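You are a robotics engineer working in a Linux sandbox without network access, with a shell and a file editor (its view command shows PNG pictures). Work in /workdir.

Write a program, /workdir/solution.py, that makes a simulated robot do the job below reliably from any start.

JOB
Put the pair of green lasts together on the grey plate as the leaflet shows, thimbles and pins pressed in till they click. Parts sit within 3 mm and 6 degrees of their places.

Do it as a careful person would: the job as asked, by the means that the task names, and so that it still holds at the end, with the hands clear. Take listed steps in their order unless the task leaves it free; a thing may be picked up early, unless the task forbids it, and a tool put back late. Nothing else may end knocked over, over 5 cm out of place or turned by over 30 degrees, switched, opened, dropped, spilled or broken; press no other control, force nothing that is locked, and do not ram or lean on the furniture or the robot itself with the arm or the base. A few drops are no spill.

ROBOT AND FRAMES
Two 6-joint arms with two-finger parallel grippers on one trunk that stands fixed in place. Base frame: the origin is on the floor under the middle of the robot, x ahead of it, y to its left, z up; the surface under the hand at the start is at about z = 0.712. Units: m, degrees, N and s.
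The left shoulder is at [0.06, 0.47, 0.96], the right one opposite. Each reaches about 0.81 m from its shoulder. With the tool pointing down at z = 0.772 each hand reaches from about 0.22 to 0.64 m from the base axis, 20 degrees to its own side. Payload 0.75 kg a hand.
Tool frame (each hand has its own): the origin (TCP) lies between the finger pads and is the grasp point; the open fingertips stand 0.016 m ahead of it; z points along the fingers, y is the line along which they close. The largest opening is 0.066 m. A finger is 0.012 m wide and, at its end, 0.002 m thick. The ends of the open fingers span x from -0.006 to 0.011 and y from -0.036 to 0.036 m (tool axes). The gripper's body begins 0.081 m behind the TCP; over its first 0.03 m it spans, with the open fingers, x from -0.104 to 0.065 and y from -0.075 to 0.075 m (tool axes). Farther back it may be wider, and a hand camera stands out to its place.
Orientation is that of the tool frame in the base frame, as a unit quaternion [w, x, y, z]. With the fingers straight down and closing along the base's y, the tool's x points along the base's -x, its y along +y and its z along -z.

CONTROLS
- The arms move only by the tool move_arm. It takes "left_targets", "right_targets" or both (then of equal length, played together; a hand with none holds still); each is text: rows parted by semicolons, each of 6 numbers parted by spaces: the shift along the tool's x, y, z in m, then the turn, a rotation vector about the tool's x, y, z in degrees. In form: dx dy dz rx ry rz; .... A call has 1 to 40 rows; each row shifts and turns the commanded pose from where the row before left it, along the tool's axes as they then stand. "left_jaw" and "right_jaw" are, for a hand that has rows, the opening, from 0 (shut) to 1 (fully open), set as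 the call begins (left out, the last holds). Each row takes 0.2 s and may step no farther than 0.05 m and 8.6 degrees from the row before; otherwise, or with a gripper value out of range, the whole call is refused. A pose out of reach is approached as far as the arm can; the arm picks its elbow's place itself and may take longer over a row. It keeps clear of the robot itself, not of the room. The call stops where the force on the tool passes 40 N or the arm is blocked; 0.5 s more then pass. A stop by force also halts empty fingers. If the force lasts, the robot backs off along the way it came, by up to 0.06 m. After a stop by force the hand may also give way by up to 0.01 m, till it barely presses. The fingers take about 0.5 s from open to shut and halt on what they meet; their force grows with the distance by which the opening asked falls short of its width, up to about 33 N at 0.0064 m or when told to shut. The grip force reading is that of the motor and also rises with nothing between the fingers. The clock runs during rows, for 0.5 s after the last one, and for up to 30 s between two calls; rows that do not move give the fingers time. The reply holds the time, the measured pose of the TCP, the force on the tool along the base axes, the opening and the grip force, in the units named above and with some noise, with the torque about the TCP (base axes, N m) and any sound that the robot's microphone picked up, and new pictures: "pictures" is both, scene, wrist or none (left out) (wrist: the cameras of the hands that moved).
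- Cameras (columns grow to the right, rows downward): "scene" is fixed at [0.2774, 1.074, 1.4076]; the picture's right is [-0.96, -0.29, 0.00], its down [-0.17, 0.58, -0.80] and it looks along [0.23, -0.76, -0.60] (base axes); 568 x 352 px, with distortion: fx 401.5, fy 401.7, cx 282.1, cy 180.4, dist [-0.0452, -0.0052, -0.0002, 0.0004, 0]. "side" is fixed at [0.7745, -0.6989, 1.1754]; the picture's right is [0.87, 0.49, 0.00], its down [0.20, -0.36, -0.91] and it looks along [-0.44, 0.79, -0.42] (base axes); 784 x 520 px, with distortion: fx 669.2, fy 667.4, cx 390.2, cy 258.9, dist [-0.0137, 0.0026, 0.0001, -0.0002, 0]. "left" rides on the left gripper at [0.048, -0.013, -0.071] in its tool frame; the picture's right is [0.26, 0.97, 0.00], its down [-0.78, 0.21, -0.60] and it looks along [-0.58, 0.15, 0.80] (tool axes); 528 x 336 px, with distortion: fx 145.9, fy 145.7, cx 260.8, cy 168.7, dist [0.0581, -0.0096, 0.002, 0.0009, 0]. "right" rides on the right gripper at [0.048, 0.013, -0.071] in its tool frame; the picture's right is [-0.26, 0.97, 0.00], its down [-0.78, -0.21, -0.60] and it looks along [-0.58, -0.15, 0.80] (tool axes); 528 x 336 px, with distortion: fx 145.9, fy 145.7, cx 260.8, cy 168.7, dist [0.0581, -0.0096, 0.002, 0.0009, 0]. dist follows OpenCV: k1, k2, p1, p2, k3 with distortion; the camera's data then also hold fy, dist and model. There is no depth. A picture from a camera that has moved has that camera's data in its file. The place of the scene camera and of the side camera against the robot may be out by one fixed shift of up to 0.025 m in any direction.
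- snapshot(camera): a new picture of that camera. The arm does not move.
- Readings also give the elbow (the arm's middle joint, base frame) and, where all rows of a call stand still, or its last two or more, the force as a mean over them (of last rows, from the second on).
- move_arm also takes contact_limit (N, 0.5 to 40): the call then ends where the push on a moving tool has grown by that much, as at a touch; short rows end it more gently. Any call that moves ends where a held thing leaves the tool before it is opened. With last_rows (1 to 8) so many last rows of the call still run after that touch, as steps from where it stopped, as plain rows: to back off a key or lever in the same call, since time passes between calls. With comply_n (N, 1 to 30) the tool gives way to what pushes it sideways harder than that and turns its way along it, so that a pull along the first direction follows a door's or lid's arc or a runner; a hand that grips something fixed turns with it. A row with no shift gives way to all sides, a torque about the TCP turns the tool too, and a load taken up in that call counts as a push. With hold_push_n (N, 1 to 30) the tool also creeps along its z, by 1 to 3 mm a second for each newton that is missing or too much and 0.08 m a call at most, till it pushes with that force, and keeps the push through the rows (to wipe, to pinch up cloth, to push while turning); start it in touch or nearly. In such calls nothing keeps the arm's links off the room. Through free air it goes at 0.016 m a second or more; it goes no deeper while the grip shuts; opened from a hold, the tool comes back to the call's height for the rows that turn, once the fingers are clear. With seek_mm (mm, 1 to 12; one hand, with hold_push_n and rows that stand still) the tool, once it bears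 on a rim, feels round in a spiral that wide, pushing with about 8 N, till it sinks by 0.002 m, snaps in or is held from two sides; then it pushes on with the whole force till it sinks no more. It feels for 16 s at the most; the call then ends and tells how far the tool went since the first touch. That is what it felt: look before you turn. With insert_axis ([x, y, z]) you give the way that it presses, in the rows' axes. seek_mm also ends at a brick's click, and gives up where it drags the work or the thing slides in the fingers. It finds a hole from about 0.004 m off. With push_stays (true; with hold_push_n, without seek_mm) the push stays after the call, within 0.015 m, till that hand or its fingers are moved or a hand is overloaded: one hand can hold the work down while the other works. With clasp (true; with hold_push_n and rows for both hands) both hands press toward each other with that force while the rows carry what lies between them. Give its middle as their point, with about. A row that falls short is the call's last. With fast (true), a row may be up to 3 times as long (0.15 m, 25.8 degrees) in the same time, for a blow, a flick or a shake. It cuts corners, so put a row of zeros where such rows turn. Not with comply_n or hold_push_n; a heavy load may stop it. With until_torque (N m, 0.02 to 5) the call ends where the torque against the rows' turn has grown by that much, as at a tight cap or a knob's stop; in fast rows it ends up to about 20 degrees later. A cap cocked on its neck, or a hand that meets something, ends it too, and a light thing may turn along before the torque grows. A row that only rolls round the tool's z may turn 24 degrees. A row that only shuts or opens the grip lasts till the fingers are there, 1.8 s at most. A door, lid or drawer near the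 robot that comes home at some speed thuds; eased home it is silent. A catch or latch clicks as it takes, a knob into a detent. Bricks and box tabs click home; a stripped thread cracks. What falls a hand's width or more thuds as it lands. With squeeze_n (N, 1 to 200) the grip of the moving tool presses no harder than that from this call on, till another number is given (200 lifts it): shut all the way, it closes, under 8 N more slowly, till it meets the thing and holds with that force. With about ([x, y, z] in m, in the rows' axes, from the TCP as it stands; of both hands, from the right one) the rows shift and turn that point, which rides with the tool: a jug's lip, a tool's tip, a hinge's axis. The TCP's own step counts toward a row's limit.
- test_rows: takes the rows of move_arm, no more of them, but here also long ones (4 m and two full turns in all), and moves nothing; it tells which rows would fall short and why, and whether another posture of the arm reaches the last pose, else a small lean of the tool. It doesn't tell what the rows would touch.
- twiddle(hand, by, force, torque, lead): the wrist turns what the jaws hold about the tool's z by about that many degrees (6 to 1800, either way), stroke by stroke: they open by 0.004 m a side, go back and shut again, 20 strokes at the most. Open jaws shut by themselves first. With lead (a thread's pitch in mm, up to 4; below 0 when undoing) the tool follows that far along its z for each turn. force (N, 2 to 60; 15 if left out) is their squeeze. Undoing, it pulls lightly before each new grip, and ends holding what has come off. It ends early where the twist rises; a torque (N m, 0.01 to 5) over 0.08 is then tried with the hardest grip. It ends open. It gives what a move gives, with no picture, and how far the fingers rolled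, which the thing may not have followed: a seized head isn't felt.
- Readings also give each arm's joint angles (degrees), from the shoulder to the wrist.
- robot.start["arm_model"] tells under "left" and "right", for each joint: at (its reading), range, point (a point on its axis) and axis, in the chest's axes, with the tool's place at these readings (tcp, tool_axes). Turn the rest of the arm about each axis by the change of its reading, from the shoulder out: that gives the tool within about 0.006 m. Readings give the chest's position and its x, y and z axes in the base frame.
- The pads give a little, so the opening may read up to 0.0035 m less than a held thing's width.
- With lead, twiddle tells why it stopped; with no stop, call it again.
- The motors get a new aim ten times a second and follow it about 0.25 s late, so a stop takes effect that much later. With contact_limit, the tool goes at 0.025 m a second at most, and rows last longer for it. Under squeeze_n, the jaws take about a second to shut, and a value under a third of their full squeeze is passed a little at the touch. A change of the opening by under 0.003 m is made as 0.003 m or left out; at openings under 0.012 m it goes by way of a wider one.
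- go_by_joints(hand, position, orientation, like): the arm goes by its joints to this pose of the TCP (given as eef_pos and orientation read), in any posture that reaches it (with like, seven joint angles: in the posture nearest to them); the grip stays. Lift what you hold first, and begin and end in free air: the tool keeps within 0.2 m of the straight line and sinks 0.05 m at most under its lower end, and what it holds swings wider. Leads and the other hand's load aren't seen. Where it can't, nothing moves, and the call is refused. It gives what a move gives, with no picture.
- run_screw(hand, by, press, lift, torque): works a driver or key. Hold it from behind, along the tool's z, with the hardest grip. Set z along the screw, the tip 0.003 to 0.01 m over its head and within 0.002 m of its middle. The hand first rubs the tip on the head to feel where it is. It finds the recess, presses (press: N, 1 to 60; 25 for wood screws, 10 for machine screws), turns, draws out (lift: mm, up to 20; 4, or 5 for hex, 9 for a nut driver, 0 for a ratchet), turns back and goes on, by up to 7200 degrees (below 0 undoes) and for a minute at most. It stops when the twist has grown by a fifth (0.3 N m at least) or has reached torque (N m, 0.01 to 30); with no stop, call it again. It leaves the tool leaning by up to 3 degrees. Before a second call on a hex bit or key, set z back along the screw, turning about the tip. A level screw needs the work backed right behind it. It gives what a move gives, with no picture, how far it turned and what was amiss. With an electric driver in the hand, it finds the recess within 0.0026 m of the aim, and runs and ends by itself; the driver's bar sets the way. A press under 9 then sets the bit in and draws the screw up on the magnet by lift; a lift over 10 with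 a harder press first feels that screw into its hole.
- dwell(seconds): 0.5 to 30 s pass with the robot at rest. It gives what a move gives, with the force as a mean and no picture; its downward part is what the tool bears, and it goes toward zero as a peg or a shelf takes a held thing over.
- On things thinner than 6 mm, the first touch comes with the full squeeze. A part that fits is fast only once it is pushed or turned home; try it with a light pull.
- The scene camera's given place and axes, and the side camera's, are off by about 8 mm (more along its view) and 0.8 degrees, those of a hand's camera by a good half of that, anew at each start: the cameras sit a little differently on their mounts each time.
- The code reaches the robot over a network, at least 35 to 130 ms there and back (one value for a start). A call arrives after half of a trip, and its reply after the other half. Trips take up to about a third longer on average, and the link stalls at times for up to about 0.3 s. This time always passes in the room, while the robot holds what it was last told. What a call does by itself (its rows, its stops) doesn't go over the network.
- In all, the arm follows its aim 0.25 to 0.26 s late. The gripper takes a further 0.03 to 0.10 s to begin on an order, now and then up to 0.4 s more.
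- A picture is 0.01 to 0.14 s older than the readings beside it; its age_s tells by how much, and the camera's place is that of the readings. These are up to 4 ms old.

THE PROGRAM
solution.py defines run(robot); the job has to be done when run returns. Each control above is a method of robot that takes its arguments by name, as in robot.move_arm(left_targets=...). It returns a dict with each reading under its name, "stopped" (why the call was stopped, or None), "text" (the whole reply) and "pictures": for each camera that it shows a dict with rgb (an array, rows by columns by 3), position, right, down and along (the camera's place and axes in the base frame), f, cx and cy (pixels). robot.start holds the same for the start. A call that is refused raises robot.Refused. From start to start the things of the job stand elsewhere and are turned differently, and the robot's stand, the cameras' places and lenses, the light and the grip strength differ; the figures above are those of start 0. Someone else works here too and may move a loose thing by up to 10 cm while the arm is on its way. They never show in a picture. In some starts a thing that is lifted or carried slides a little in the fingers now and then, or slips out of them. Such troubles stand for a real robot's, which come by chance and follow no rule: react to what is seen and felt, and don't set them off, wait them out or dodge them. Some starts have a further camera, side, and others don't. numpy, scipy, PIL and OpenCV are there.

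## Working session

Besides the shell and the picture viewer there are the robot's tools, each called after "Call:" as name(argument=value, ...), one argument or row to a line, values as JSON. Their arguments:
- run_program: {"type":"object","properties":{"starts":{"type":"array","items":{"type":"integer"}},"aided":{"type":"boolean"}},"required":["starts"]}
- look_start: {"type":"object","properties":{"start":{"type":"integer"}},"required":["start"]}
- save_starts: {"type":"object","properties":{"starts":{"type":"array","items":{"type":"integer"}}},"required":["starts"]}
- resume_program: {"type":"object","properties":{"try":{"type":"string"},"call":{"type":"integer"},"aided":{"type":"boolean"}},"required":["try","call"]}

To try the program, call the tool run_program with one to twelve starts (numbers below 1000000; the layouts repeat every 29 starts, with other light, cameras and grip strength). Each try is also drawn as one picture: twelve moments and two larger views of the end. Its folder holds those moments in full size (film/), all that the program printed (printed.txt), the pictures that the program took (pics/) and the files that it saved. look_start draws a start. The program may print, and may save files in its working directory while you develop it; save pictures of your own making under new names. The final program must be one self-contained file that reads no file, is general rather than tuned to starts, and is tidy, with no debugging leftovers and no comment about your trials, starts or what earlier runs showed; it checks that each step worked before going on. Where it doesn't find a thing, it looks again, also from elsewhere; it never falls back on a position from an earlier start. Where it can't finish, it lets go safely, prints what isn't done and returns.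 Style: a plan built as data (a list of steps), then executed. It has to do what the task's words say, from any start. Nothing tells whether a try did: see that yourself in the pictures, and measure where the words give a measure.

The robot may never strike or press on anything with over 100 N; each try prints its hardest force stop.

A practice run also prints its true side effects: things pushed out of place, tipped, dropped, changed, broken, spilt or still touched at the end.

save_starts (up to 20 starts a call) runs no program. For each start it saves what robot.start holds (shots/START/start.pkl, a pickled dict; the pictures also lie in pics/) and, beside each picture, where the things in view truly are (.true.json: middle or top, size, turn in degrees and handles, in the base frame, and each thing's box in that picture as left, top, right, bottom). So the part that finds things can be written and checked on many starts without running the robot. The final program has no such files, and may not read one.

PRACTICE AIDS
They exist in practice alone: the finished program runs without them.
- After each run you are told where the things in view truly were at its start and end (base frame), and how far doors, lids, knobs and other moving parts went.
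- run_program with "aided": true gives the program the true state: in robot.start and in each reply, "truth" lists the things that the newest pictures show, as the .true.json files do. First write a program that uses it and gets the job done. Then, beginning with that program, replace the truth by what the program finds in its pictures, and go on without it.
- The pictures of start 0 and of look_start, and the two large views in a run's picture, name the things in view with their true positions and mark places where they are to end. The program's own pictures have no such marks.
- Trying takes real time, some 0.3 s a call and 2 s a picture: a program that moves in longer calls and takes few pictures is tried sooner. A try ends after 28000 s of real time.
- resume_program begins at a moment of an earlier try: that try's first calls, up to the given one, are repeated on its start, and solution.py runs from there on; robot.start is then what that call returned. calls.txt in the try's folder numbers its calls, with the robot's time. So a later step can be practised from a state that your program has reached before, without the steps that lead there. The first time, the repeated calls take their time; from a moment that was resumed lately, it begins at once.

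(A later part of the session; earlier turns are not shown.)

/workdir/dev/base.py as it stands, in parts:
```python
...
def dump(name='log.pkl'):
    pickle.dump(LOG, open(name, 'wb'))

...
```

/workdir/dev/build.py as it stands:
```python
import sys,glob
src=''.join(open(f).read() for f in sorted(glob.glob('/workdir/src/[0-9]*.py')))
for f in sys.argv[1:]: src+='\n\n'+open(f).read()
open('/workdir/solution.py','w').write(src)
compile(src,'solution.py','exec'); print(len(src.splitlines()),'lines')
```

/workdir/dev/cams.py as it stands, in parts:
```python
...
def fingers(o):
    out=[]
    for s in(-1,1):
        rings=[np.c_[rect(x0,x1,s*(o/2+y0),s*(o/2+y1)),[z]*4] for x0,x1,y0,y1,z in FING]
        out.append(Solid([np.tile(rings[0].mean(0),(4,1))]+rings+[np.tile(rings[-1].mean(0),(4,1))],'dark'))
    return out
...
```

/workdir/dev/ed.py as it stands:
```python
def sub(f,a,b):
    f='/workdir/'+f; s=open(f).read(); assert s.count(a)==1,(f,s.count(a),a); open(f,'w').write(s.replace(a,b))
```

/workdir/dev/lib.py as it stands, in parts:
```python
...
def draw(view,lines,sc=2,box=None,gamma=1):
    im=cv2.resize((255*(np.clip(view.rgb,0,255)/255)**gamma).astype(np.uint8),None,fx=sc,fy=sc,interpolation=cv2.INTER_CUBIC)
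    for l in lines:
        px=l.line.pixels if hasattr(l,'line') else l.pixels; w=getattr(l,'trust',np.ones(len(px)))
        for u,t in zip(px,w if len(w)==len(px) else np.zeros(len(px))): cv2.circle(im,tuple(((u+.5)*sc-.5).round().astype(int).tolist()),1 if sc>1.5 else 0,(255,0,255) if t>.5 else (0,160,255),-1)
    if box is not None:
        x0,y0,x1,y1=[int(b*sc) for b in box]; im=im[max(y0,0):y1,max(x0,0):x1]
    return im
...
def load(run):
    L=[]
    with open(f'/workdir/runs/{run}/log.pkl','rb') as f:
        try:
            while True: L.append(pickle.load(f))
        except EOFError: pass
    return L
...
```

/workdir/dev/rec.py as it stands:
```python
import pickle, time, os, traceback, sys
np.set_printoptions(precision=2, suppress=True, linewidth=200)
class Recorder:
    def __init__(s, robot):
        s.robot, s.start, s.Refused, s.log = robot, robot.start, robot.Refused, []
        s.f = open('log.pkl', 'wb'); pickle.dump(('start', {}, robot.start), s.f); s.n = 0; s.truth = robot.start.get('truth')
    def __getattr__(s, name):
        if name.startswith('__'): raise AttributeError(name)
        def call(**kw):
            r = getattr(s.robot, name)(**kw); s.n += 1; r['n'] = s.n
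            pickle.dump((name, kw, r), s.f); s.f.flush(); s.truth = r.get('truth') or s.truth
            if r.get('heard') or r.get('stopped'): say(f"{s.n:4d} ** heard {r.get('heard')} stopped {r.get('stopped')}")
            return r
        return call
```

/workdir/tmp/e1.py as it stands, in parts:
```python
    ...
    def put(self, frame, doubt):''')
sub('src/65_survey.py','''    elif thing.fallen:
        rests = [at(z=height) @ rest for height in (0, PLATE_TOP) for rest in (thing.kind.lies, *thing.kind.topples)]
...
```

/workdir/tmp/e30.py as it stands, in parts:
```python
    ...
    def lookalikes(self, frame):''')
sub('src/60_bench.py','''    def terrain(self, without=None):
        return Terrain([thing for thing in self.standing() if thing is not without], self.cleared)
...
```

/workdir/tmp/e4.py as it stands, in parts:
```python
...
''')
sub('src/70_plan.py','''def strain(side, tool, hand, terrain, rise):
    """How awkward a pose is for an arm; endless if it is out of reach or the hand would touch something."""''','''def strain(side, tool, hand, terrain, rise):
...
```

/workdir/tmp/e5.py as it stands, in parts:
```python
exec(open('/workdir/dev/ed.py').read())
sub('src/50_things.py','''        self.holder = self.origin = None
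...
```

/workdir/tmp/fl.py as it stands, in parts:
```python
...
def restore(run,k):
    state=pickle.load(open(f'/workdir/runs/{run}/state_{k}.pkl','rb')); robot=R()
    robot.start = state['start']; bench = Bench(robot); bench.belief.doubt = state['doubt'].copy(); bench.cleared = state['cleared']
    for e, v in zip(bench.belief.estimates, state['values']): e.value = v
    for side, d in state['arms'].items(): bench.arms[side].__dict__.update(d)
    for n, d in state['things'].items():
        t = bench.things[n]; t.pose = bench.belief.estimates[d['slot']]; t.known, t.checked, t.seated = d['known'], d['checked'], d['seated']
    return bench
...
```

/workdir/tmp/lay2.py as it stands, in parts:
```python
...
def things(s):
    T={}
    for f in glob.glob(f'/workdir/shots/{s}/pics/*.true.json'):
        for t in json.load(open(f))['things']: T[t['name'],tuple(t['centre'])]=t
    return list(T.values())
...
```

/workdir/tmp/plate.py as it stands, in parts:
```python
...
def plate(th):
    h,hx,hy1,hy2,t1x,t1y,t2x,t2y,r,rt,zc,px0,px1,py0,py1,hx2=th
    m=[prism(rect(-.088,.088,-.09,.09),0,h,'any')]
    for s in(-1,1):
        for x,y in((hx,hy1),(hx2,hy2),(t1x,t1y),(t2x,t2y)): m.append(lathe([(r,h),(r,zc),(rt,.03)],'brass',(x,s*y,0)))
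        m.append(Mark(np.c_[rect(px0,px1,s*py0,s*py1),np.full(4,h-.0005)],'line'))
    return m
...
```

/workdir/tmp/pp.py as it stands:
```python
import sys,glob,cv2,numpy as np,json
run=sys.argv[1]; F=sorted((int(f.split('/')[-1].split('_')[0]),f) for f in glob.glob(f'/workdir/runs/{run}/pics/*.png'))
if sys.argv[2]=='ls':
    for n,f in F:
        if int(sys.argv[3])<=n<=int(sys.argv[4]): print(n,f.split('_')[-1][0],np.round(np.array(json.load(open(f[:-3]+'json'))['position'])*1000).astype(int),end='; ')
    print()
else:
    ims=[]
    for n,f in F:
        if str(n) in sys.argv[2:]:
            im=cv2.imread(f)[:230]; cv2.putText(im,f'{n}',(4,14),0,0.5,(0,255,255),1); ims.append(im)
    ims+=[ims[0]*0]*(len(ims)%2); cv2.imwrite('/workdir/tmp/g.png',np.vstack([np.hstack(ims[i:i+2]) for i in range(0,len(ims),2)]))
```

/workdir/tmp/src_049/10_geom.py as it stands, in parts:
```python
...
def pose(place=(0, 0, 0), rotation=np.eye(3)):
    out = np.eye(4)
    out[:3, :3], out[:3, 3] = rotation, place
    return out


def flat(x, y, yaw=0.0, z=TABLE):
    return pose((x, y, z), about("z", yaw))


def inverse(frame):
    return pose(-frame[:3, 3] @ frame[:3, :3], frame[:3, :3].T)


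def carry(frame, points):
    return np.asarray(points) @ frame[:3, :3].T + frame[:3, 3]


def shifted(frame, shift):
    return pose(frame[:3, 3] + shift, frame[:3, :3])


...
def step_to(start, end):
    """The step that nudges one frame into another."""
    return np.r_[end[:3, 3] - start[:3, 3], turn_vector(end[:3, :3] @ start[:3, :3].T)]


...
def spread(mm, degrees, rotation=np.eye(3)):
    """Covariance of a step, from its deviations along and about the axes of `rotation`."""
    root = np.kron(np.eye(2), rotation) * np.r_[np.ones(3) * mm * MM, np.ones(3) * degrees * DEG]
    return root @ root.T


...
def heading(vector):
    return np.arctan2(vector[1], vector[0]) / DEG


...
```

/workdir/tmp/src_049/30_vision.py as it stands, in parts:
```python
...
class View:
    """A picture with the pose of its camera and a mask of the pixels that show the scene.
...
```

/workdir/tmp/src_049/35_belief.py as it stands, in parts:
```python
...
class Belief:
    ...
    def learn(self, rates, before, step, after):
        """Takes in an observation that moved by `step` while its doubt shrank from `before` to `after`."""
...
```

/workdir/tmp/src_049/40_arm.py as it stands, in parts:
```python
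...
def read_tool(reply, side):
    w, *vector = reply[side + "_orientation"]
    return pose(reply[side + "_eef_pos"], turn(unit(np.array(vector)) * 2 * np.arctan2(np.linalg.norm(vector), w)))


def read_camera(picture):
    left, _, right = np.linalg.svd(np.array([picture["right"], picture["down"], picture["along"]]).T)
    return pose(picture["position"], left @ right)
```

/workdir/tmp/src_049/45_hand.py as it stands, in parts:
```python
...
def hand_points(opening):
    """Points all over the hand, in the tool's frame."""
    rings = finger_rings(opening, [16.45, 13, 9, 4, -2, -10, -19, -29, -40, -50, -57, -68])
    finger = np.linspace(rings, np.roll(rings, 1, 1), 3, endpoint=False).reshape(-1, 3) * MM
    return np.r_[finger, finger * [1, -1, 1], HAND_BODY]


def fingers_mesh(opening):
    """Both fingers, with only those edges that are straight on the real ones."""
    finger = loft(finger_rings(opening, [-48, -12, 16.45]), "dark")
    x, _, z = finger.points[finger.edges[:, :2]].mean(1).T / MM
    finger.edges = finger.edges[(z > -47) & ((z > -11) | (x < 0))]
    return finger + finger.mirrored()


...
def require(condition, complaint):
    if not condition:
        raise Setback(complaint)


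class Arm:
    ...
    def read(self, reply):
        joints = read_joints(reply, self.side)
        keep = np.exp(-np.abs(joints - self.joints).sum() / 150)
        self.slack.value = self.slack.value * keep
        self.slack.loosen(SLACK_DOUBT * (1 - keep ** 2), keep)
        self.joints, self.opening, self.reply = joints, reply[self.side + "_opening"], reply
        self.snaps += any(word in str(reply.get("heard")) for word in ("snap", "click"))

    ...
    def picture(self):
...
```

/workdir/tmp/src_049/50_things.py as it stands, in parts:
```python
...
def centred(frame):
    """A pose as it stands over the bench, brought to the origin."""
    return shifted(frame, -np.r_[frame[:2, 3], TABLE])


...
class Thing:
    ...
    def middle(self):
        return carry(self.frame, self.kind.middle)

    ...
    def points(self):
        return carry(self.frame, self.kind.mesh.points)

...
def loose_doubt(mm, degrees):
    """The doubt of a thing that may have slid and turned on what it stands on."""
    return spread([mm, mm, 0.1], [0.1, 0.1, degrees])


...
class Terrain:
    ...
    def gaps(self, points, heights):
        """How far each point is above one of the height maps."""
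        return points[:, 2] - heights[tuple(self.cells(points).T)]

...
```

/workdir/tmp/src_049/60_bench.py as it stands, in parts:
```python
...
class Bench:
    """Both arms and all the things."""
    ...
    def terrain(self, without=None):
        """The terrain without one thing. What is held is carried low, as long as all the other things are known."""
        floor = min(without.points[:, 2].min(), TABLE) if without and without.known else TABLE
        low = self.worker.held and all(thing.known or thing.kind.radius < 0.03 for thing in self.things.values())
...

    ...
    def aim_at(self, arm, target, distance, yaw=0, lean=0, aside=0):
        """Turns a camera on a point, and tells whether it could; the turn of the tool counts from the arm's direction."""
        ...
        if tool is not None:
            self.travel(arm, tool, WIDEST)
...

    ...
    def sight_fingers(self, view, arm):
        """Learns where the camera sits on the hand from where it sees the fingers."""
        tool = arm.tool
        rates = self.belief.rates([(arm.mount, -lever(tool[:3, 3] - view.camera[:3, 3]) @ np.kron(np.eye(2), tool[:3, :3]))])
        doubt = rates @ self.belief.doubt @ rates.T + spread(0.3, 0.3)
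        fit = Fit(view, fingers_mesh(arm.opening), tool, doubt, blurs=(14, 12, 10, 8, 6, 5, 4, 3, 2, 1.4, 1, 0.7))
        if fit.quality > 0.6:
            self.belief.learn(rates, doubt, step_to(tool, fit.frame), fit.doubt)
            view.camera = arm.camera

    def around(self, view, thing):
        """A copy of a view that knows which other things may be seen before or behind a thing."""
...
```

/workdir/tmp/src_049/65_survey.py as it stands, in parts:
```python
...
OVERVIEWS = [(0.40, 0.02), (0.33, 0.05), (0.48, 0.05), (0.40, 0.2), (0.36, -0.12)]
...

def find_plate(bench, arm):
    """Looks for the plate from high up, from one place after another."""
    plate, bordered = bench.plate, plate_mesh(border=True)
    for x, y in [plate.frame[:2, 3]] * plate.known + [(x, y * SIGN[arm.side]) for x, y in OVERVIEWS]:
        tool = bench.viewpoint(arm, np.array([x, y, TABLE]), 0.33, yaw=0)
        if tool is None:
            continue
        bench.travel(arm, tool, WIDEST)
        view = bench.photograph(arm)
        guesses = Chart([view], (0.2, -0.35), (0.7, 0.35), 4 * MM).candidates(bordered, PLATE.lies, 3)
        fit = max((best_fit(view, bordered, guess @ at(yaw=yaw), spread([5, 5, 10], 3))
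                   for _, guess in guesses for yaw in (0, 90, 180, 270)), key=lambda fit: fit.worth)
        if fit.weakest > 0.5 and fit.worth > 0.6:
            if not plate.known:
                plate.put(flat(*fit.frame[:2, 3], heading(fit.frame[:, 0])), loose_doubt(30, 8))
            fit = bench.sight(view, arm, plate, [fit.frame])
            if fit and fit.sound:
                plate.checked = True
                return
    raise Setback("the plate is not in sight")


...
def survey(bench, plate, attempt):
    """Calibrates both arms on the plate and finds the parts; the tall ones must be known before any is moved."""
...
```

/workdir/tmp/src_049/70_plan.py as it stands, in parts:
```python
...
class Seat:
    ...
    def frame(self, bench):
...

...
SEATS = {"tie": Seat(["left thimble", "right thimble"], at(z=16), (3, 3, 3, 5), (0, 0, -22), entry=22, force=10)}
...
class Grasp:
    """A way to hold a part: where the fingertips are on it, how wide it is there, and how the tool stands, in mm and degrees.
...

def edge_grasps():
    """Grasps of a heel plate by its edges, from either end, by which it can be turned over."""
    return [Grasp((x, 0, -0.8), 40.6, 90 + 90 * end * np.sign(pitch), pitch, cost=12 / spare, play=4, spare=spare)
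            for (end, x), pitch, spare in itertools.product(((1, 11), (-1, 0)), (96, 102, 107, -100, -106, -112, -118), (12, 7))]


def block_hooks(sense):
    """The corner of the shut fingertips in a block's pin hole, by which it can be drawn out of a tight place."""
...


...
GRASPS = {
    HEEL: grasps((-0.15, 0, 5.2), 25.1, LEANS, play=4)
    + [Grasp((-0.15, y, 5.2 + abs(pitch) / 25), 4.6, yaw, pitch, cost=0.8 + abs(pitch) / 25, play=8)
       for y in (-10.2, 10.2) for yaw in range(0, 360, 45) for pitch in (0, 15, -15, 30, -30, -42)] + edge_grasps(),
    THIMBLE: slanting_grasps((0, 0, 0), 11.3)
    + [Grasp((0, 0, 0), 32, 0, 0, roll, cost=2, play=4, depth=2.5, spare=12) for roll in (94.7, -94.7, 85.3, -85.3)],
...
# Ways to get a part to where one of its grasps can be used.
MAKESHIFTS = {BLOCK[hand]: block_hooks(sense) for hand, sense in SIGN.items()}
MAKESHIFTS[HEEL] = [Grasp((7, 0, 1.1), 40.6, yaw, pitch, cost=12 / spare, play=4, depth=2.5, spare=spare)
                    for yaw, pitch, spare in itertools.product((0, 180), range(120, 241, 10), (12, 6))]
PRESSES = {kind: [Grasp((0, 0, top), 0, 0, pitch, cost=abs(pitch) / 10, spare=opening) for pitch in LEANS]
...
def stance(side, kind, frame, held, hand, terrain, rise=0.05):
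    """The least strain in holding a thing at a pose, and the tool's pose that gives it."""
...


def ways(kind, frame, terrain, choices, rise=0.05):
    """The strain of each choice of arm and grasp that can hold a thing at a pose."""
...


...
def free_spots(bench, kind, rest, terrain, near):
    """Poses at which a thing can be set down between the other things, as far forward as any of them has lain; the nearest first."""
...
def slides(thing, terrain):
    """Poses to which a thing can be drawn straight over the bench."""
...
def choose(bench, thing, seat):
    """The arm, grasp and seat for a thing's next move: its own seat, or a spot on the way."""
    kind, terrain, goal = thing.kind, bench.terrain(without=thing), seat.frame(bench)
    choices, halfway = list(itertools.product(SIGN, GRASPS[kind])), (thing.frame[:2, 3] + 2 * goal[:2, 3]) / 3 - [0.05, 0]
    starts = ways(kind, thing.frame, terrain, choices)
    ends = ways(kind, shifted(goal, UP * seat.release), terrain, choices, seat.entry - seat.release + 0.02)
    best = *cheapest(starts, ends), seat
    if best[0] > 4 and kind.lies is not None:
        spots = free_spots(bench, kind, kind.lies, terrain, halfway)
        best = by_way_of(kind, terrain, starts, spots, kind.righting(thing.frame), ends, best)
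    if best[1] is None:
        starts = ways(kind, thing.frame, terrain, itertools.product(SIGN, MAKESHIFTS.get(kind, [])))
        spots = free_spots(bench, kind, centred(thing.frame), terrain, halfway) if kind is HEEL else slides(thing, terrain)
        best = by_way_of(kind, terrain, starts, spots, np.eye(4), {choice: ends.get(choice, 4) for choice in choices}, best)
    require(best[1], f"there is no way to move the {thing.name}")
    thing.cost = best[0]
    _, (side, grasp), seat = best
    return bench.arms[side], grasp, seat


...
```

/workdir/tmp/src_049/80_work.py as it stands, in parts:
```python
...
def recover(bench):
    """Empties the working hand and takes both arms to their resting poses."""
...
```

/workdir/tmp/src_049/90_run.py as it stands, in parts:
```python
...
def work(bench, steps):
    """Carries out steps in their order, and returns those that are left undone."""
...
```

```bash
cd /workdir && for r in 049 050; do python3 tmp/pp.py ${r}_start247 ls 40 404 | tr ';' '\n' | grep " r " | awk 'NR<=34 || NR>=1000 {printf "%s;", $0} {a[NR]=$0} END {print "\n ..."; for(i=NR-13;i<=NR;i++) printf "%s;", a[i]; print "\n"}' | tr -s ' '; done; grep -E "^[0-9]+ r" tmp/b.txt | tail -4
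```

```text
40 r [ 330 39 1025]; 43 r [ 381 -5 1034]; 46 r [ 305 -49 1036]; 49 r [ 425 -80 1029]; 52 r [ 375 -198 1035]; 55 r [368 47 968]; 57 r [439 -5 905]; 61 r [292 89 901]; 64 r [386 72 917]; 67 r [355 36 890]; 70 r [396 54 950]; 74 r [417 -22 937]; 77 r [ 397 -101 940]; 79 r [ 395 -174 938]; 81 r [ 392 -249 935]; 84 r [ 390 -318 934]; 86 r [ 388 -377 932]; 99 r [ 296 -145 846]; 102 r [257 -96 864]; 106 r [ 406 -312 877]; 109 r [ 393 -300 877]; 112 r [ 326 -247 844]; 116 r [ 390 -314 872]; 120 r [ 342 -194 841]; 123 r [ 317 -147 857]; 201 r [ 296 -141 848]; 205 r [258 -93 866]; 336 r [ 422 -134 921]; 338 r [382 -64 943]; 383 r [ 348 -195 840]; 387 r [ 319 -150 854]; 390 r [ 264 -156 885]; 392 r [ 265 -158 825]; 396 r [ 267 -156 802];
 ...
 109 r [ 393 -300 877]; 112 r [ 326 -247 844]; 116 r [ 390 -314 872]; 120 r [ 342 -194 841]; 123 r [ 317 -147 857]; 201 r [ 296 -141 848]; 205 r [258 -93 866]; 336 r [ 422 -134 921]; 338 r [382 -64 943]; 383 r [ 348 -195 840]; 387 r [ 319 -150 854]; 390 r [ 264 -156 885]; 392 r [ 265 -158 825]; 396 r [ 267 -156 802];

40 r [ 328 39 1025]; 43 r [366 56 963]; 45 r [444 -7 901]; 49 r [288 92 902]; 52 r [389 72 919]; 55 r [348 16 876]; 57 r [400 56 946]; 60 r [413 9 949]; 63 r [403 -92 944]; 65 r [ 400 -167 944]; 68 r [ 397 -241 942]; 70 r [ 395 -311 942]; 72 r [ 393 -369 942]; 85 r [ 299 -145 852]; 87 r [260 -92 869]; 90 r [ 407 -303 855]; 93 r [ 394 -295 853]; 97 r [ 346 -196 843]; 100 r [ 319 -141 859]; 182 r [ 300 -143 851]; 184 r [261 -90 869]; 350 r [ 426 -130 922]; 352 r [387 -56 944]; 400 r [ 348 -197 843]; 403 r [ 320 -142 860];
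 ...
 70 r [ 395 -311 942]; 72 r [ 393 -369 942]; 85 r [ 299 -145 852]; 87 r [260 -92 869]; 90 r [ 407 -303 855]; 93 r [ 394 -295 853]; 97 r [ 346 -196 843]; 100 r [ 319 -141 859]; 182 r [ 300 -143 851]; 184 r [261 -90 869]; 350 r [ 426 -130 922]; 352 r [387 -56 944]; 400 r [ 348 -197 843]; 403 r [ 320 -142 860];

60 r plate w 0.53 s 0 n 20 [ 324.7 -126.5  742.3] sd 0.7 [ 49.5   9.8 -61.2]
63 r plate w 0.68 s 0 n 71 [ 324.5 -126.5  742.3] sd 0.7 [ 49.4   9.8 -61.2]
65 r plate w 0.75 s 0 n 81 [ 324.4 -126.6  742.3] sd 0.7 [ 49.4   9.8 -61.2]
68 r plate w 0.68 s 0 n 76 [ 324.4 -126.5  742.3] sd 0.7 [ 49.4   9.8 -61.2]
```

```bash
cd /workdir && cat > tmp/ff.py <<'E'
exec(open('/workdir/dev/lib.py').read())
start=pickle.load(open('/workdir/runs/050_start247/state_1.pkl','rb'))['start']
MOUNT={s:inverse(read_tool(start,s))@read_camera(start['pictures'][s]) for s in SIGN}
BL=(14, 12, 10, 8, 6, 5, 4, 3, 2, 1.4, 1, 0.7)
def pics(run,side): return [f for n,f in sorted((int(f.split('/')[-1].split('_')[0]),f) for f in glob.glob(f'/workdir/runs/{run}/pics/*_{side}.png')) if n>0]
def view_of(f,side):
    c=json.load(open(f[:-3]+'json')); c['rgb']=cv2.imread(f)[...,::-1].copy(); return View(c,MOUNT[side])
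def show(fit,side): return f"q {fit.quality:.2f} s {fit.surprise:.0f} n {fit.count} {np.round((inverse(fit.frame)@MOUNT[side])[:3,3]/MM,1)}"
if __name__=='__main__':
  ims=[]
  for run in ('049_start247','050_start247'):
    for f in pics(run,'right')[:7 if run<'05' else 2]:
        v=view_of(f,'right'); d=spread(4,0.5)
        a=Fit(v,fingers_mesh(0.0659),np.eye(4),d,blurs=BL); c=Fit(v,fingers_mesh(0.0659),np.eye(4),d,np.r_[0,0,-0.008,0,0,0],blurs=BL)
        print(run[:3],f[-13:-10],show(a,'right'),'|',show(c,'right'))
        if not ims: ims=[draw(v,[x],1.2,gamma=0.5) for x in (a,c)]
  cv2.imwrite('/workdir/tmp/g.png',np.hstack(ims)[...,::-1])
E
python3 tmp/ff.py; head -8 tmp/a.txt | cut -c1-150
```

```text
049 040 q 0.67 s 3 n 173 [ 46.6  10.1 -76.4] | q 0.67 s 3 n 173 [ 46.6  10.2 -76.5]
049 043 q 0.80 s 6 n 225 [ 49.4   9.5 -61.2] | q 0.80 s 6 n 225 [ 49.4   9.5 -61.2]
049 046 q 0.83 s 6 n 224 [ 49.4   9.4 -61.3] | q 0.83 s 6 n 224 [ 49.4   9.4 -61.3]
049 049 q 0.82 s 6 n 225 [ 49.3   9.6 -61.2] | q 0.82 s 6 n 225 [ 49.3   9.6 -61.2]
049 052 q 0.80 s 6 n 225 [ 49.4   9.5 -61.2] | q 0.80 s 6 n 225 [ 49.4   9.5 -61.2]
049 055 q 0.67 s 6 n 224 [ 49.5   9.8 -61. ] | q 0.67 s 6 n 224 [ 49.4   9.9 -61. ]
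049 057 q 0.73 s 6 n 225 [ 49.4   9.5 -61.2] | q 0.74 s 6 n 225 [ 49.4   9.5 -61.2]
050 040 q 0.82 s 6 n 225 [ 49.4   9.6 -61.1] | q 0.82 s 6 n 225 [ 49.4   9.6 -61.2]
050 043 q 0.67 s 8 n 223 [ 49.   11.1 -61.4] | q 0.67 s 8 n 223 [ 49.   11.1 -61.4]
55 r plate w 0.58 s 6 n 68 [ 328.1 -138.6  732. ] sd 2.1 [ 46.7  10.1 -76.5]
57 r plate w 0.63 s 28 n 137 [ 319.8 -128.3  733.1] sd 1.4 [ 46.6  10.5 -76.3]
61 r plate w 0.71 s 7 n 105 [ 323.4 -128.   733.5] sd 1.0 [ 46.8  10.5 -75.5]
64 r plate w 0.71 s 2 n 126 [ 324.2 -126.9  733.3] sd 0.9 [ 46.8  10.4 -75.6]
67 r plate w 0.72 s 1 n 76 [ 324.1 -126.7  733.1] sd 0.8 [ 46.9  10.4 -75.5]
74 r plate w 0.69 s 11 n 109 [ 325.3 -126.3  732.8] sd 0.7 [ 46.9  10.5 -75.4]
77 r plate w 0.67 s 4 n 73 [ 325.  -127.1  732.7] sd 0.7 [ 46.9  10.5 -75.4]
Traceback (most recent call last):
```

View /workdir/tmp/g.png

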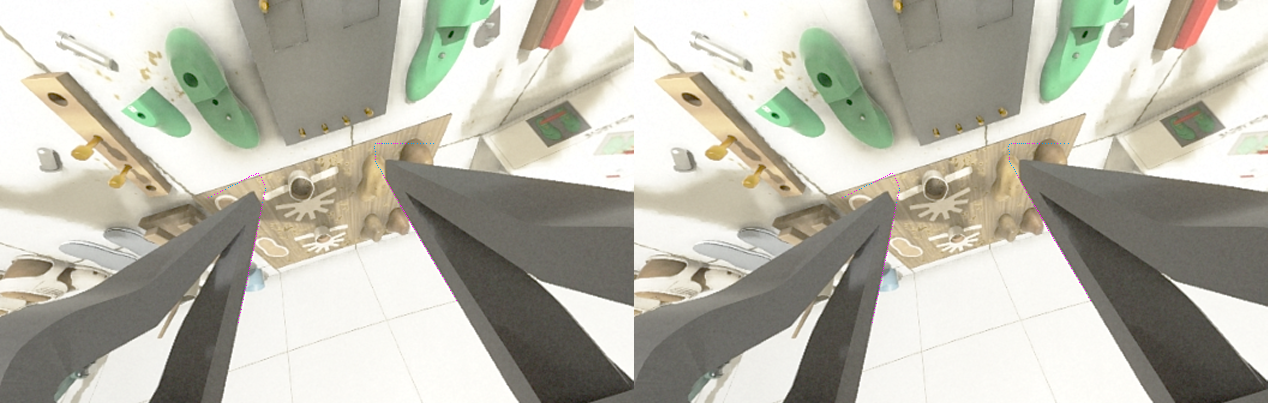

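```bash
cd /workdir && cat > tmp/ff2.py <<'E'
__name__='x'
exec(open('/workdir/tmp/ff.py').read())
out={}
for run in sorted(glob.glob('/workdir/runs/04[03489]_*')+glob.glob('/workdir/runs/034_*'))[int(sys.argv[1])::2]:
    run=run.split('/')[-1]
    for side in SIGN:
        res=[]
        for f in pics(run,side)[:8]:
            a=Fit(view_of(f,side),fingers_mesh(0.0659),np.eye(4),spread(4,0.5),blurs=BL); res.append(np.r_[(inverse(a.frame)@MOUNT[side])[:3,3]/MM,a.quality])
        if res: out[run,side]=np.array(res)
pickle.dump(out,open(f'/workdir/tmp/ff{sys.argv[1]}.pkl','wb'))
E
(python3 tmp/ff2.py 0 & python3 tmp/ff2.py 1; wait); python3 - <<'E'
import pickle,numpy as np
np.set_printoptions(precision=1,suppress=True,linewidth=200)
o=pickle.load(open('tmp/ff0.pkl','rb'))|pickle.load(open('tmp/ff1.pkl','rb')); E=[];Q=[]
for k,r in sorted(o.items()):
    m=np.median(r[:,:3],0); e=np.linalg.norm(r[:,:3]-m,axis=1); E.append(e); Q.append(r[:,3])
    if (e[r[:,3]>0.6]>2).any(): print(k[0],k[1][0],m,e,(r[:,3]*100).astype(int))
E=np.array(E);Q=np.array(Q); print(len(o),'hands; error percentiles',np.round(np.percentile(E,[50,90,97,99]),2).tolist(),'first picture',np.sort(E[:,0])[-6:],'low quality share',(Q<0.6).mean())
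E
```

```text
040_start176 l [ 53.8 -13.1 -76.5] [4.  4.  4.3 4.4 4.2 4.1 4.1 4.2] [82 86 81 74 80 85 82 80]
040_start176 r [ 55.7  14.9 -77.5] [ 0.2  0.1  0.1 15.2  0.2  0.3  0.1  0.1] [73 79 80 77 85 80 77 80]
040_start177 l [ 49.6 -15.8 -76.4] [0.3 0.1 8.  8.2 3.4 0.1 0.1 0.2] [79 86 81 76 66 83 86 86]
040_start177 r [ 49.7  14.8 -73.8] [ 0.1  0.2 15.2  0.2  0.2  0.3  0.4 14.7] [83 70 70 82 79 82 83 69]
040_start178 r [ 50.5  13.8 -69.7] [0.1 0.3 0.1 0.2 0.2 0.2 8.5 0.2] [77 63 84 82 77 81 71 72]
040_start180 l [ 49.3 -11.9 -76.3] [0.1 0.2 0.5 0.4 0.7 0.2 9.3 0.2] [80 79 83 73 78 78 80 83]
040_start182 r [ 51.6  12.1 -68.1] [0.1 0.  0.2 0.  0.2 0.2 0.3 9.4] [80 69 83 85 86 83 79 78]
040_start184 l [ 44.4 -15.6 -71.2] [0.5 0.3 0.  0.1 0.1 0.1 8.4 0.2] [83 85 83 77 71 81 81 85]
040_start184 r [ 48.9  16.9 -72.5] [0.1 7.9 0.2 0.  0.3 0.2 0.2 0.3] [82 82 71 82 84 79 72 80]
040_start191 r [ 51.9  18.1 -72.3] [0.2 7.2 1.  0.1 0.1 0.3 0.3 0.3] [83 76 64 84 81 79 86 80]
040_start193 l [ 50.2 -14.1 -68.2] [0.5 0.4 0.3 1.9 0.5 8.4 8.3 6.3] [81 80 85 63 54 80 78 68]
040_start193 r [ 41.1  13.5 -61.5] [0.3 0.5 0.4 0.4 0.4 7.1 4.4 8.6] [82 67 80 77 63 70 65 71]
043_start200 l [ 53.  -13.7 -78.5] [0.1 0.  0.2 8.8 0.2 0.  0.1 0.1] [77 82 86 78 82 85 79 78]
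043_start200 r [ 46.3  12.1 -77.4] [0.2 9.3 0.2 0.1 0.1 0.2 0.3 0.3] [84 79 81 78 77 76 80 80]
043_start201 l [ 45.9 -12.4 -66.6] [0.2 0.1 0.1 0.1 2.7 0.1 0.4 0.2] [81 83 80 77 67 84 71 85]
043_start201 r [ 56.6  11.6 -72.8] [0.3 9.2 0.3 0.2 0.4 0.2 9.  8.9] [82 81 83 85 84 76 77 79]
043_start202 r [ 52.4  13.5 -73.5] [0.3 8.7 0.3 0.2 0.3 0.4 0.4 8.5] [78 77 81 81 76 80 76 78]
043_start203 l [ 43.7 -13.  -61.6] [ 0.   0.1  0.2  0.3 17.4  0.4  0.2  0.1] [79 83 82 78 61 79 76 83]
043_start203 r [ 51.3  14.1 -77.7] [4.1 4.4 3.9 4.1 4.2 4.  3.7 3.9] [81 81 82 84 76 70 86 77]
043_start204 r [ 48.8  12.3 -74.6] [0.1 9.1 0.2 0.1 0.1 0.1 9.  0.2] [78 75 84 81 77 81 67 80]
043_start206 l [ 45.1 -14.7 -66.6] [0.2 0.1 0.1 0.1 2.2 0.1 0.2 0. ] [82 84 81 73 67 82 84 83]
043_start206 r [ 53.3  15.  -72.2] [ 0.5  8.  14.6  0.2  0.3  0.5  0.3  7.8] [83 63 68 82 83 81 82 70]
043_start207 r [ 47.2  10.4 -74.4] [0.1 0.2 0.3 0.1 0.1 0.2 9.4 0.2] [80 65 81 80 77 83 66 76]
043_start209 l [ 46.2 -12.5 -69.9] [0.3 0.2 0.1 0.2 0.2 0.1 8.9 0.3] [80 80 83 75 79 83 80 86]
043_start209 r [ 48.3  16.1 -75.5] [0.1 8.4 0.1 0.2 0.3 0.2 0.5 0.1] [80 82 69 85 79 79 75 81]
043_start210 r [ 45.6  13.7 -69.8] [0.2 8.7 0.2 0.  0.2 0.4 0.3 0.4] [82 77 76 85 78 85 80 71]
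044_start212 l [ 49.4 -14.3 -77. ] [0.2 0.1 0.1 0.2 0.1 0.1 8.4 0.1] [80 85 83 76 69 86 76 82]
044_start212 r [ 46.6  15.1 -68.7] [0.1 8.6 0.1 0.  0.4 0.2 0.2 8.3] [83 81 79 85 82 81 82 78]
044_start213 l [ 48.4 -14.7 -73.9] [0.4 0.1 0.3 0.1 0.2 0.3 0.1 8.6] [81 81 81 83 76 74 80 80]
044_start213 r [ 55.1  16.7 -78.4] [0.1 0.2 7.8 0.2 0.3 7.6 0.2 0.4] [81 80 79 72 81 77 78 75]
044_start214 r [ 45.6  15.5 -67.7] [0.2 0.3 0.1 0.3 0.3 0.3 9.1 0.2] [73 63 75 79 76 77 68 74]
044_start215 r [ 49.1  15.8 -71.3] [0.2 8.1 0.2 0.1 0.2 0.3 0.2 8. ] [83 79 77 85 83 80 80 79]
044_start216 r [ 52.   10.2 -70.4] [0.3 9.6 0.2 0.4 0.3 0.4 0.1 9.5] [81 81 82 85 85 82 73 76]
044_start218 l [ 52.3 -17.4 -73.6] [0.3 0.2 7.7 7.7 0.  0.3 0.3 0.1] [78 84 79 76 74 76 84 78]
044_start218 r [ 50.8  10.7 -68.5] [ 0.4  0.3 14.2  0.1  0.   0.3  0.5  0.3] [81 66 62 85 83 84 83 80]
044_start219 r [ 42.5  18.3 -64.3] [0.2 7.5 0.2 0.2 0.1 0.2 8.2 7.3] [81 81 77 84 84 74 71 76]
044_start220 l [ 49.  -17.9 -71. ] [0.2 0.1 7.5 7.5 0.3 0.2 0.2 7.4] [81 86 81 78 80 82 81 81]
044_start220 r [ 54.3  14.1 -70.9] [0.8 6.  8.  0.4 0.4 0.4 0.3 7.9] [83 68 75 83 82 79 86 69]
044_start221 l [ 50.4  -8.1 -68.5] [ 0.3  0.3  0.2  0.3  0.3  0.   0.1 10.2] [78 82 85 74 82 81 76 76]
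044_start221 r [ 49.7  13.2 -72.8] [0.5 8.9 0.  0.2 0.2 0.2 0.4 0.3] [79 81 78 85 80 81 71 78]
044_start222 l [ 51.  -12.7 -66.1] [0.3 0.3 0.3 1.2 1.7 9.  9.  8.4] [83 83 82 64 57 80 78 75]
044_start222 r [ 52.3   7.7 -69.2] [0.8 0.3 0.4 0.2 0.5 0.1 7.6 6.8] [81 63 83 81 76 82 71 70]
044_start223 l [ 46.1 -12.3 -69.3] [0.2 0.1 0.1 0.2 0.3 0.1 9.  0.2] [77 85 81 73 73 84 74 83]
044_start223 r [ 44.7  15.2 -69.7] [0.3 8.4 0.3 0.  0.2 0.3 0.5 0.1] [79 76 76 82 81 82 78 74]
048_start225 r [ 54.3  16.7 -76.1] [0.2 8.2 0.2 0.2 0.2 0.3 0.3 0.1] [75 81 81 85 75 78 74 82]
048_start227 l [ 48.9 -14.3 -71.9] [0.3 0.1 0.2 0.2 0.6 8.3 0.2 8.1] [79 77 84 64 58 78 81 80]
048_start227 r [ 49.4  18.2 -68.3] [0.3 0.2 0.2 0.1 0.2 0.1 0.1 7.1] [81 66 83 80 75 77 75 77]
048_start228 r [ 47.1  14.4 -74.6] [ 0.3  0.3  0.3  0.2  0.1  0.3  0.4 15.7] [83 74 81 79 83 84 81 64]
048_start229 r [ 48.1  13.1 -72.6] [0.5 8.9 0.2 0.2 0.5 0.  8.7 0.2] [84 81 79 80 82 81 77 77]
048_start230 r [ 53.2  14.3 -77.2] [0.4 8.6 0.3 0.2 0.3 0.3 8.3 8.3] [82 82 81 85 71 81 79 78]
048_start231 r [ 54.1  12.7 -69.5] [0.2 9.1 0.2 0.2 0.3 0.1 0.3 9. ] [82 82 81 80 77 77 71 77]
048_start233 l [ 52.5 -14.7 -77.8] [0.3 0.2 0.3 0.3 7.  1.5 8.3 8.2] [71 86 85 83 68 60 82 81]
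048_start234 l [ 54.2 -13.8 -72.2] [0.1 0.2 0.2 0.1 8.6 8.7 0.1 0.2] [82 82 83 85 81 80 73 85]
048_start234 r [ 48.9  13.8 -73.8] [ 0.2  0.2 15.   0.2  0.2  0.2  0.2  0.2] [81 82 76 83 78 74 83 82]
048_start235 r [ 45.1  12.3 -64.5] [ 0.1  0.2 16.   0.3  0.1  0.2  0.3 22. ] [84 75 50 83 81 83 85 62]
049_start236 r [ 49.3  15.6 -74. ] [0.4 8.1 0.3 0.3 0.2 0.4 8.  7.6] [80 77 78 78 76 80 69 72]
049_start238 l [ 46.6  -8.4 -67.9] [ 0.4  0.6  0.3  0.2  0.4  0.2 10.2  0.2] [82 81 84 69 76 82 76 84]
049_start238 r [ 48.3  12.5 -68.2] [0.1 9.3 0.1 0.  0.3 0.4 0.1 0.1] [80 81 71 83 86 80 74 76]
049_start240 r [ 51.8  13.9 -78.8] [0.1 8.7 0.2 0.1 0.3 0.2 0.3 0.2] [84 76 78 85 76 83 82 73]
049_start241 l [ 49.9 -11.6 -72.8] [0.2 0.  0.2 0.3 0.1 0.1 9.2 0.2] [83 84 83 74 65 85 75 85]
049_start242 l [ 54.1 -11.9 -73.2] [0.4 0.  0.1 0.2 0.  0.1 9.2 0.3] [79 83 85 72 67 80 81 84]
049_start242 r [ 47.1  15.1 -77.6] [0.3 8.7 0.2 0.2 0.2 0.1 0.6 0.3] [80 81 69 81 76 81 74 77]
049_start243 l [ 50.7 -14.8 -75.7] [0.5 0.4 0.7 0.  0.2 1.1 8.1 8.1] [76 86 86 83 67 60 82 81]
049_start243 r [ 46.8  14.6 -71.1] [0.2 8.6 0.2 0.3 0.2 0.4 9.6 0.2] [72 75 77 80 77 78 70 74]
049_start245 r [ 49.7   9.7 -77.5] [ 0.3 10.1  0.1  0.1  0.1  0.   0.5  0.1] [85 81 79 85 76 82 75 78]
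049_start247 r [ 49.4   9.6 -61.2] [15.5  0.   0.1  0.1  0.1  0.3  0.1  0.1] [66 79 82 81 80 67 73 85]
120 hands; error percentiles [0.21, 7.14, 9.12, 14.65] first picture [ 0.5  0.8  0.8  4.   4.1 15.5] low quality share 0.007291666666666667
```

```bash
cd /workdir && cat > tmp/ff3.py <<'E'
__name__='x'
exec(open('/workdir/tmp/ff.py').read())
o=pickle.load(open(f'/workdir/tmp/ff{sys.argv[1]}.pkl','rb')); rng=np.random.default_rng(0); out=[]
for (run,side),r in o.items():
    V=[view_of(f,side) for f in pics(run,side)[:8]]; rgb=np.array([v.rgb for v in V]); v=V[0]; row=[]
    for pick in (np.arange(8),rng.permutation(8)[:4],rng.permutation(8)[:4]):
        for how in (np.max,np.mean):
            v.rgb=how(rgb[pick],0); a=Fit(v,fingers_mesh(0.0659),np.eye(4),spread(4,0.5),blurs=BL); row.append(np.r_[(inverse(a.frame)@MOUNT[side])[:3,3]/MM,a.quality])
    out.append((run,side,np.array(row),r))
pickle.dump(out,open(f'/workdir/tmp/fg{sys.argv[1]}.pkl','wb'))
E
(python3 tmp/ff3.py 0 & python3 tmp/ff3.py 1; wait); cat > tmp/ff4.py <<'E'
import pickle,numpy as np
np.set_printoptions(precision=2,suppress=True,linewidth=200)
o=pickle.load(open('tmp/fg0.pkl','rb'))+pickle.load(open('tmp/fg1.pkl','rb')); E=[];Q=[];D=[];W=[]
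for run,side,row,r in o:
    ref=r[1 if run=='049_start247' and side=='right' else 0,:3]; near=np.linalg.norm(r[:,:3]-ref,axis=1)<1.2; ref=np.median(r[near,:3],0)
    E.append(np.linalg.norm(row[:,:3]-ref,axis=1)); Q.append(row[:,3]); D.append((row[:2,:3]-ref)); W+=[(x[:3]-ref)*[1,1 if side=='left' else -1,1] for x in r[~near] if 6<np.linalg.norm(x[:3]-ref)<11]
E=np.array(E);Q=np.array(Q); print('false',(E>1.5).sum(0),'p95',np.percentile(E,95,axis=0),'min q',Q.min(0),'bias',np.median(D,0).tolist(),'false optimum',np.median(W,0))
E
python3 tmp/ff4.py
```

```text
false [0 0 0 0 0 0] p95 [0.42 0.31 0.36 0.33 0.42 0.34] min q [0.86 0.85 0.8  0.77 0.82 0.77] bias [[-0.009608175982972256, -0.0026460872809375147, 0.23792561691208647], [0.0018317075100888758, 0.012796849357353146, 0.16553413340983525]] false optimum [-2.01  4.59  6.79]
```

```bash
cd /workdir && python3 - <<'E'
exec(open('/workdir/dev/ed.py').read())
sub('src/60_bench.py','''        """Learns where the camera sits on the hand from where it sees the fingers."""''','''        """Learns where the camera sits on the hand from where it sees the fingers; tells whether it sees them."""''')
sub('src/60_bench.py','''            self.belief.learn(rates, doubt, step_to(tool, fit.frame), fit.doubt)
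            view.camera = arm.camera
''','''            self.belief.learn(rates, doubt, step_to(tool, fit.frame), fit.doubt)
            view.camera = arm.camera
        return fit.quality > 0.6
''')
sub('src/65_survey.py','''def find_plate(bench, arm):''','''def find_fingers(bench, arm):
    """Shows a camera its fingers in a blend of pictures from several places, in which nothing else keeps its outline."""
    views = [arm.picture() for x, y in OVERVIEWS if bench.aim_at(arm, np.array([x, y * SIGN[arm.side], TABLE]), 0.33)]
    views[-1].rgb = np.mean([view.rgb for view in views], 0)
    require(bench.sight_fingers(views[-1], arm), f"the {arm.side} camera does not see its fingers")


def find_plate(bench, arm):''')
sub('src/65_survey.py','''        find_plate(bench, arm)
''','''        find_fingers(bench, arm)
        find_plate(bench, arm)
''')
sub('src/70_plan.py','''def edge_grasps():''','''def waist_grasps(sense):
    """Grasps of a body by its sole and its step, by which it can be moved while it lies on its side."""
    return [Grasp((-6, 1.3 * sense, STEP / 2), STEP, end + lean, 0, roll, abs(lean) / 25, play=3, depth=2)
            for end, lean, roll in itertools.product((0, 180), (0, 8, -8, 16, -16), (90, -90))]


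def edge_grasps():''')
sub('src/70_plan.py','''MAKESHIFTS = {BLOCK[hand]: block_hooks(sense) for hand, sense in SIGN.items()}
''','''MAKESHIFTS = {BLOCK[hand]: block_hooks(sense) for hand, sense in SIGN.items()}
MAKESHIFTS |= {BODY[hand]: waist_grasps(sense) for hand, sense in SIGN.items()}
''')
sub('src/70_plan.py','''        spots = free_spots(bench, kind, centred(thing.frame), terrain, halfway) if kind is HEEL else slides(thing, terrain)
''','''        spots = slides(thing, terrain) if kind in BLOCK.values() else free_spots(bench, kind, centred(thing.frame), terrain, halfway)
''')
E
cat > tmp/wb.py <<'E'
__name__='x'
exec(open('/workdir/tmp/fl.py').read())
def note(*a): pass
def say(*a): pass
K=BODY['right']
from scipy.spatial import ConvexHull
top=K.mesh.points[(K.mesh.points[:,2]>STEP*MM+1e-5)&(K.mesh.points[:,0]<-0.02)]; H=ConvexHull(top).equations
print('clearance to heel part',[round(float((carry(g.tool,hand_points(g.width))@H[:,:3].T+H[:,3]).max(1).min()/MM),1) for g in MAKESHIFTS[K]])
def chainplan(b,t):
    r=[]
    for k in range(4):
        t0=time.time()
        try: arm,gr,seat=choose(b,t,SEATS[t.name])
        except Setback as e: return r+['FAIL']
        r.append(f"{arm.side[0]} w{gr.width/MM:.0f} {time.time()-t0:.0f}s")
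        if seat is SEATS[t.name]: return r
        t.pose.value=seat.local; r[-1]+=f' ->{np.round(t.middle[:2]/MM).astype(int)}'
    return r+['LOOP']
if sys.argv[1]=='0':
    b=restore('050_start246',6); t=b.things['right body']; off=b.plate.frame[:3,3]-[0.4035,0.0195,TABLE]
    k=b.things['right block']; k.pose.value=shifted(k.frame,[-0.031,-0.026,0])
    f=flat(0,0,-4)@K.topples[0]; t.pose.value=shifted(f,(np.array([0.411,-0.2,0])+off-carry(f,K.middle))*[1,1,0]); print('246:',t.frame[:3,2],chainplan(b,t))
rng=np.random.default_rng(int(sys.argv[1]))
for run in sorted(glob.glob('/workdir/runs/04[34]_*'))[int(sys.argv[1])::2]:
    side=['left','right'][rng.integers(2)]; b=restore(run.split('/')[-1],5+(side=='right')); t=b.things[side+' body']; a=t.frame.copy(); ter=b.terrain(without=t)
    for _ in range(500):
        f=flat(*(a[:2,3]+rng.normal(size=2)*0.02),heading(a[:,0])+rng.normal()*15)@t.kind.topples[rng.integers(2)]
        if ter.gaps(carry(f,t.kind.mesh.points),ter.near).min()>-3*MM: break
    else: continue
    t.pose.value=f; print(run[-3:],side[0],' | '.join(chainplan(b,t)),flush=True)
E
(python3 tmp/wb.py 0 > tmp/a.txt 2>&1 & python3 tmp/wb.py 1 > tmp/b.txt 2>&1; wait); cat tmp/a.txt; tail -n +2 tmp/b.txt
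```

```text
clearance to heel part [6.5, 6.5, 3.2, 10.0, 10.0, 3.2, 0.2, 11.6, 11.6, 0.2, 2.4, 2.4, 6.0, 0.1, -0.4, 6.0, 9.7, -2.6, -2.6, 9.7]
246: [-0.06 -0.98 -0.17] ['r w32 1s ->[ 339 -137]', 'r w42 1s ->[ 462 -169]', 'r w52 0s']
200 r r w42 1s ->[ 462 -254] | r w52 0s
202 l l w42 1s ->[456 165] | l w52 0s
204 r l w42 0s ->[354 166] | l w52 0s
206 l l w32 1s ->[487 250] | l w42 1s ->[489 266] | l w52 0s
208 l r w42 1s ->[336 113] | l w52 0s
210 r r w42 0s ->[ 480 -132] | r w52 0s
212 r r w42 1s ->[ 487 -188] | r w52 0s
214 r r w32 1s ->[ 308 -155] | r w42 1s ->[ 287 -157] | r w52 0s
216 l l w42 1s ->[389 137] | l w52 0s
218 l l w42 1s ->[354 263] | l w52 0s
220 r r w42 1s
222 l l w42 0s ->[285 210] | l w52 0s
201 l l w42 1s ->[408 214] | l w52 0s
203 l l w42 0s ->[454 163] | l w52 0s
205 r r w42 0s ->[456 -66] | l w52 0s
207 r l w42 1s ->[355 190] | l w52 0s
209 l l w42 1s ->[412 165] | l w52 0s
211 r l w42 2s ->[412 232] | l w52 0s
213 l l w32 1s ->[398 134] | r w42 1s ->[356 114] | l w52 0s
215 r r w42 0s ->[ 331 -138] | r w52 0s
217 l l w42 1s ->[386 208] | l w52 0s
219 r r w42 1s ->[ 455 -209] | r w52 0s
221 l r w42 0s ->[ 403 -438] | r w52 0s
223 r FAIL
```

```bash
cd /workdir && python3 - <<'E'
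exec(open('/workdir/dev/ed.py').read())
sub('src/70_plan.py','''    return [Grasp((-6, 1.3 * sense, STEP / 2), STEP, end + lean, 0, roll, abs(lean) / 25, play=3, depth=2)
            for end, lean, roll in itertools.product((0, 180), (0, 8, -8, 16, -16), (90, -90))]''','''    return [Grasp((-4.5, 1.3 * sense, STEP / 2), STEP, yaw, 0, roll, abs(yaw) % 180 / 25, play=3, depth=2)
            for yaw, roll in itertools.product((0, 8, -8, 15, -15, 180), (90, -90))]''')
E
cat >> tmp/wb.py <<'E'
if sys.argv[1]=='1':
    t.pose.value=f; ter=b.terrain(without=t); print(t.middle,t.frame[:3,2],b.plate.middle)
    print('waist',[round(stance(s,t.kind,f,g.tool,g.hand,ter)[0],1) for s in SIGN for g in MAKESHIFTS[t.kind]])
    print('spots',len(list(free_spots(b,t.kind,centred(f),ter,f[:2,3]))),len(list(free_spots(b,t.kind,t.kind.lies,ter,f[:2,3]))),'crown',len(ways(t.kind,f,ter,list(itertools.product(SIGN,GRASPS[t.kind])))))
E
python3 tmp/wb.py 1 2>&1 | sed 's/np.float64//g' | tail -10
```

```text
211 r l w42 2s ->[412 232] | l w52 0s
213 l l w32 1s ->[398 134] | r w42 1s ->[356 114] | l w52 0s
215 r r w42 0s ->[ 331 -138] | r w52 0s
217 l l w42 1s ->[386 208] | l w52 0s
219 r r w42 1s ->[ 455 -209] | r w52 0s
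221 l r w42 0s ->[ 403 -438] | r w52 0s
223 r FAIL
[ 0.42 -0.18  0.74] [ 0.13 -0.98 -0.17] [0.45 0.01 0.73]
waist [inf, inf, inf, inf, inf, inf, inf, inf, inf, inf, inf, inf, np.int64(130), inf, np.int64(128), inf, np.int64(132), inf, inf, inf, np.int64(134), inf, inf, np.int64(128)]
spots 66 89 crown 0
```

```bash
cd /workdir && python3 - <<'E'
exec(open('/workdir/dev/ed.py').read())
sub('src/70_plan.py','''abs(yaw) % 180 / 25, play=3, depth=2)
            for yaw, roll in itertools.product((0, 8, -8, 15, -15, 180), (90, -90))]''','''abs(yaw) % 180 / 25 + 7 / spare, play=3, depth=2, spare=spare)
            for yaw, roll, spare in itertools.product((0, 8, -8, 15, -15, 180), (90, -90), (14, 7))]''')
E
cat > dev/m4.py <<'E'
def run(robot):
    robot = Recorder(robot)
    try:
        robot.start = robot.move_arm(left_targets="0 0 0 0 0 0", right_targets="0 0 0 0 0 0", left_jaw=1, right_jaw=1, pictures="wrist")
        b = Bench(robot); survey(b, b.plate, 2)
        for n in ('left heel plate', 'right heel plate', 'left body'):
            t = b.things[n]; t.put(SEATS[n].frame(b), spread(0.7, 1)); t.seated = t.checked = True
        r = b.things['right body']; r.put(flat(0.405, -0.15), loose_doubt(10, 20)); r.fallen, r.checked = True, False
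        for n, t in b.things.items(): say(f'{n} {t.known} {np.round(t.middle / MM)}')
        undone = work(b, PLAN[6:7]); recover(b); print("Not done:", [n for _, n in undone][:1])
    except Exception:
        say(traceback.format_exc(), True)
E
python3 dev/build.py dev/rec.py dev/note.py dev/m4.py
```

```text
2290 lines
```

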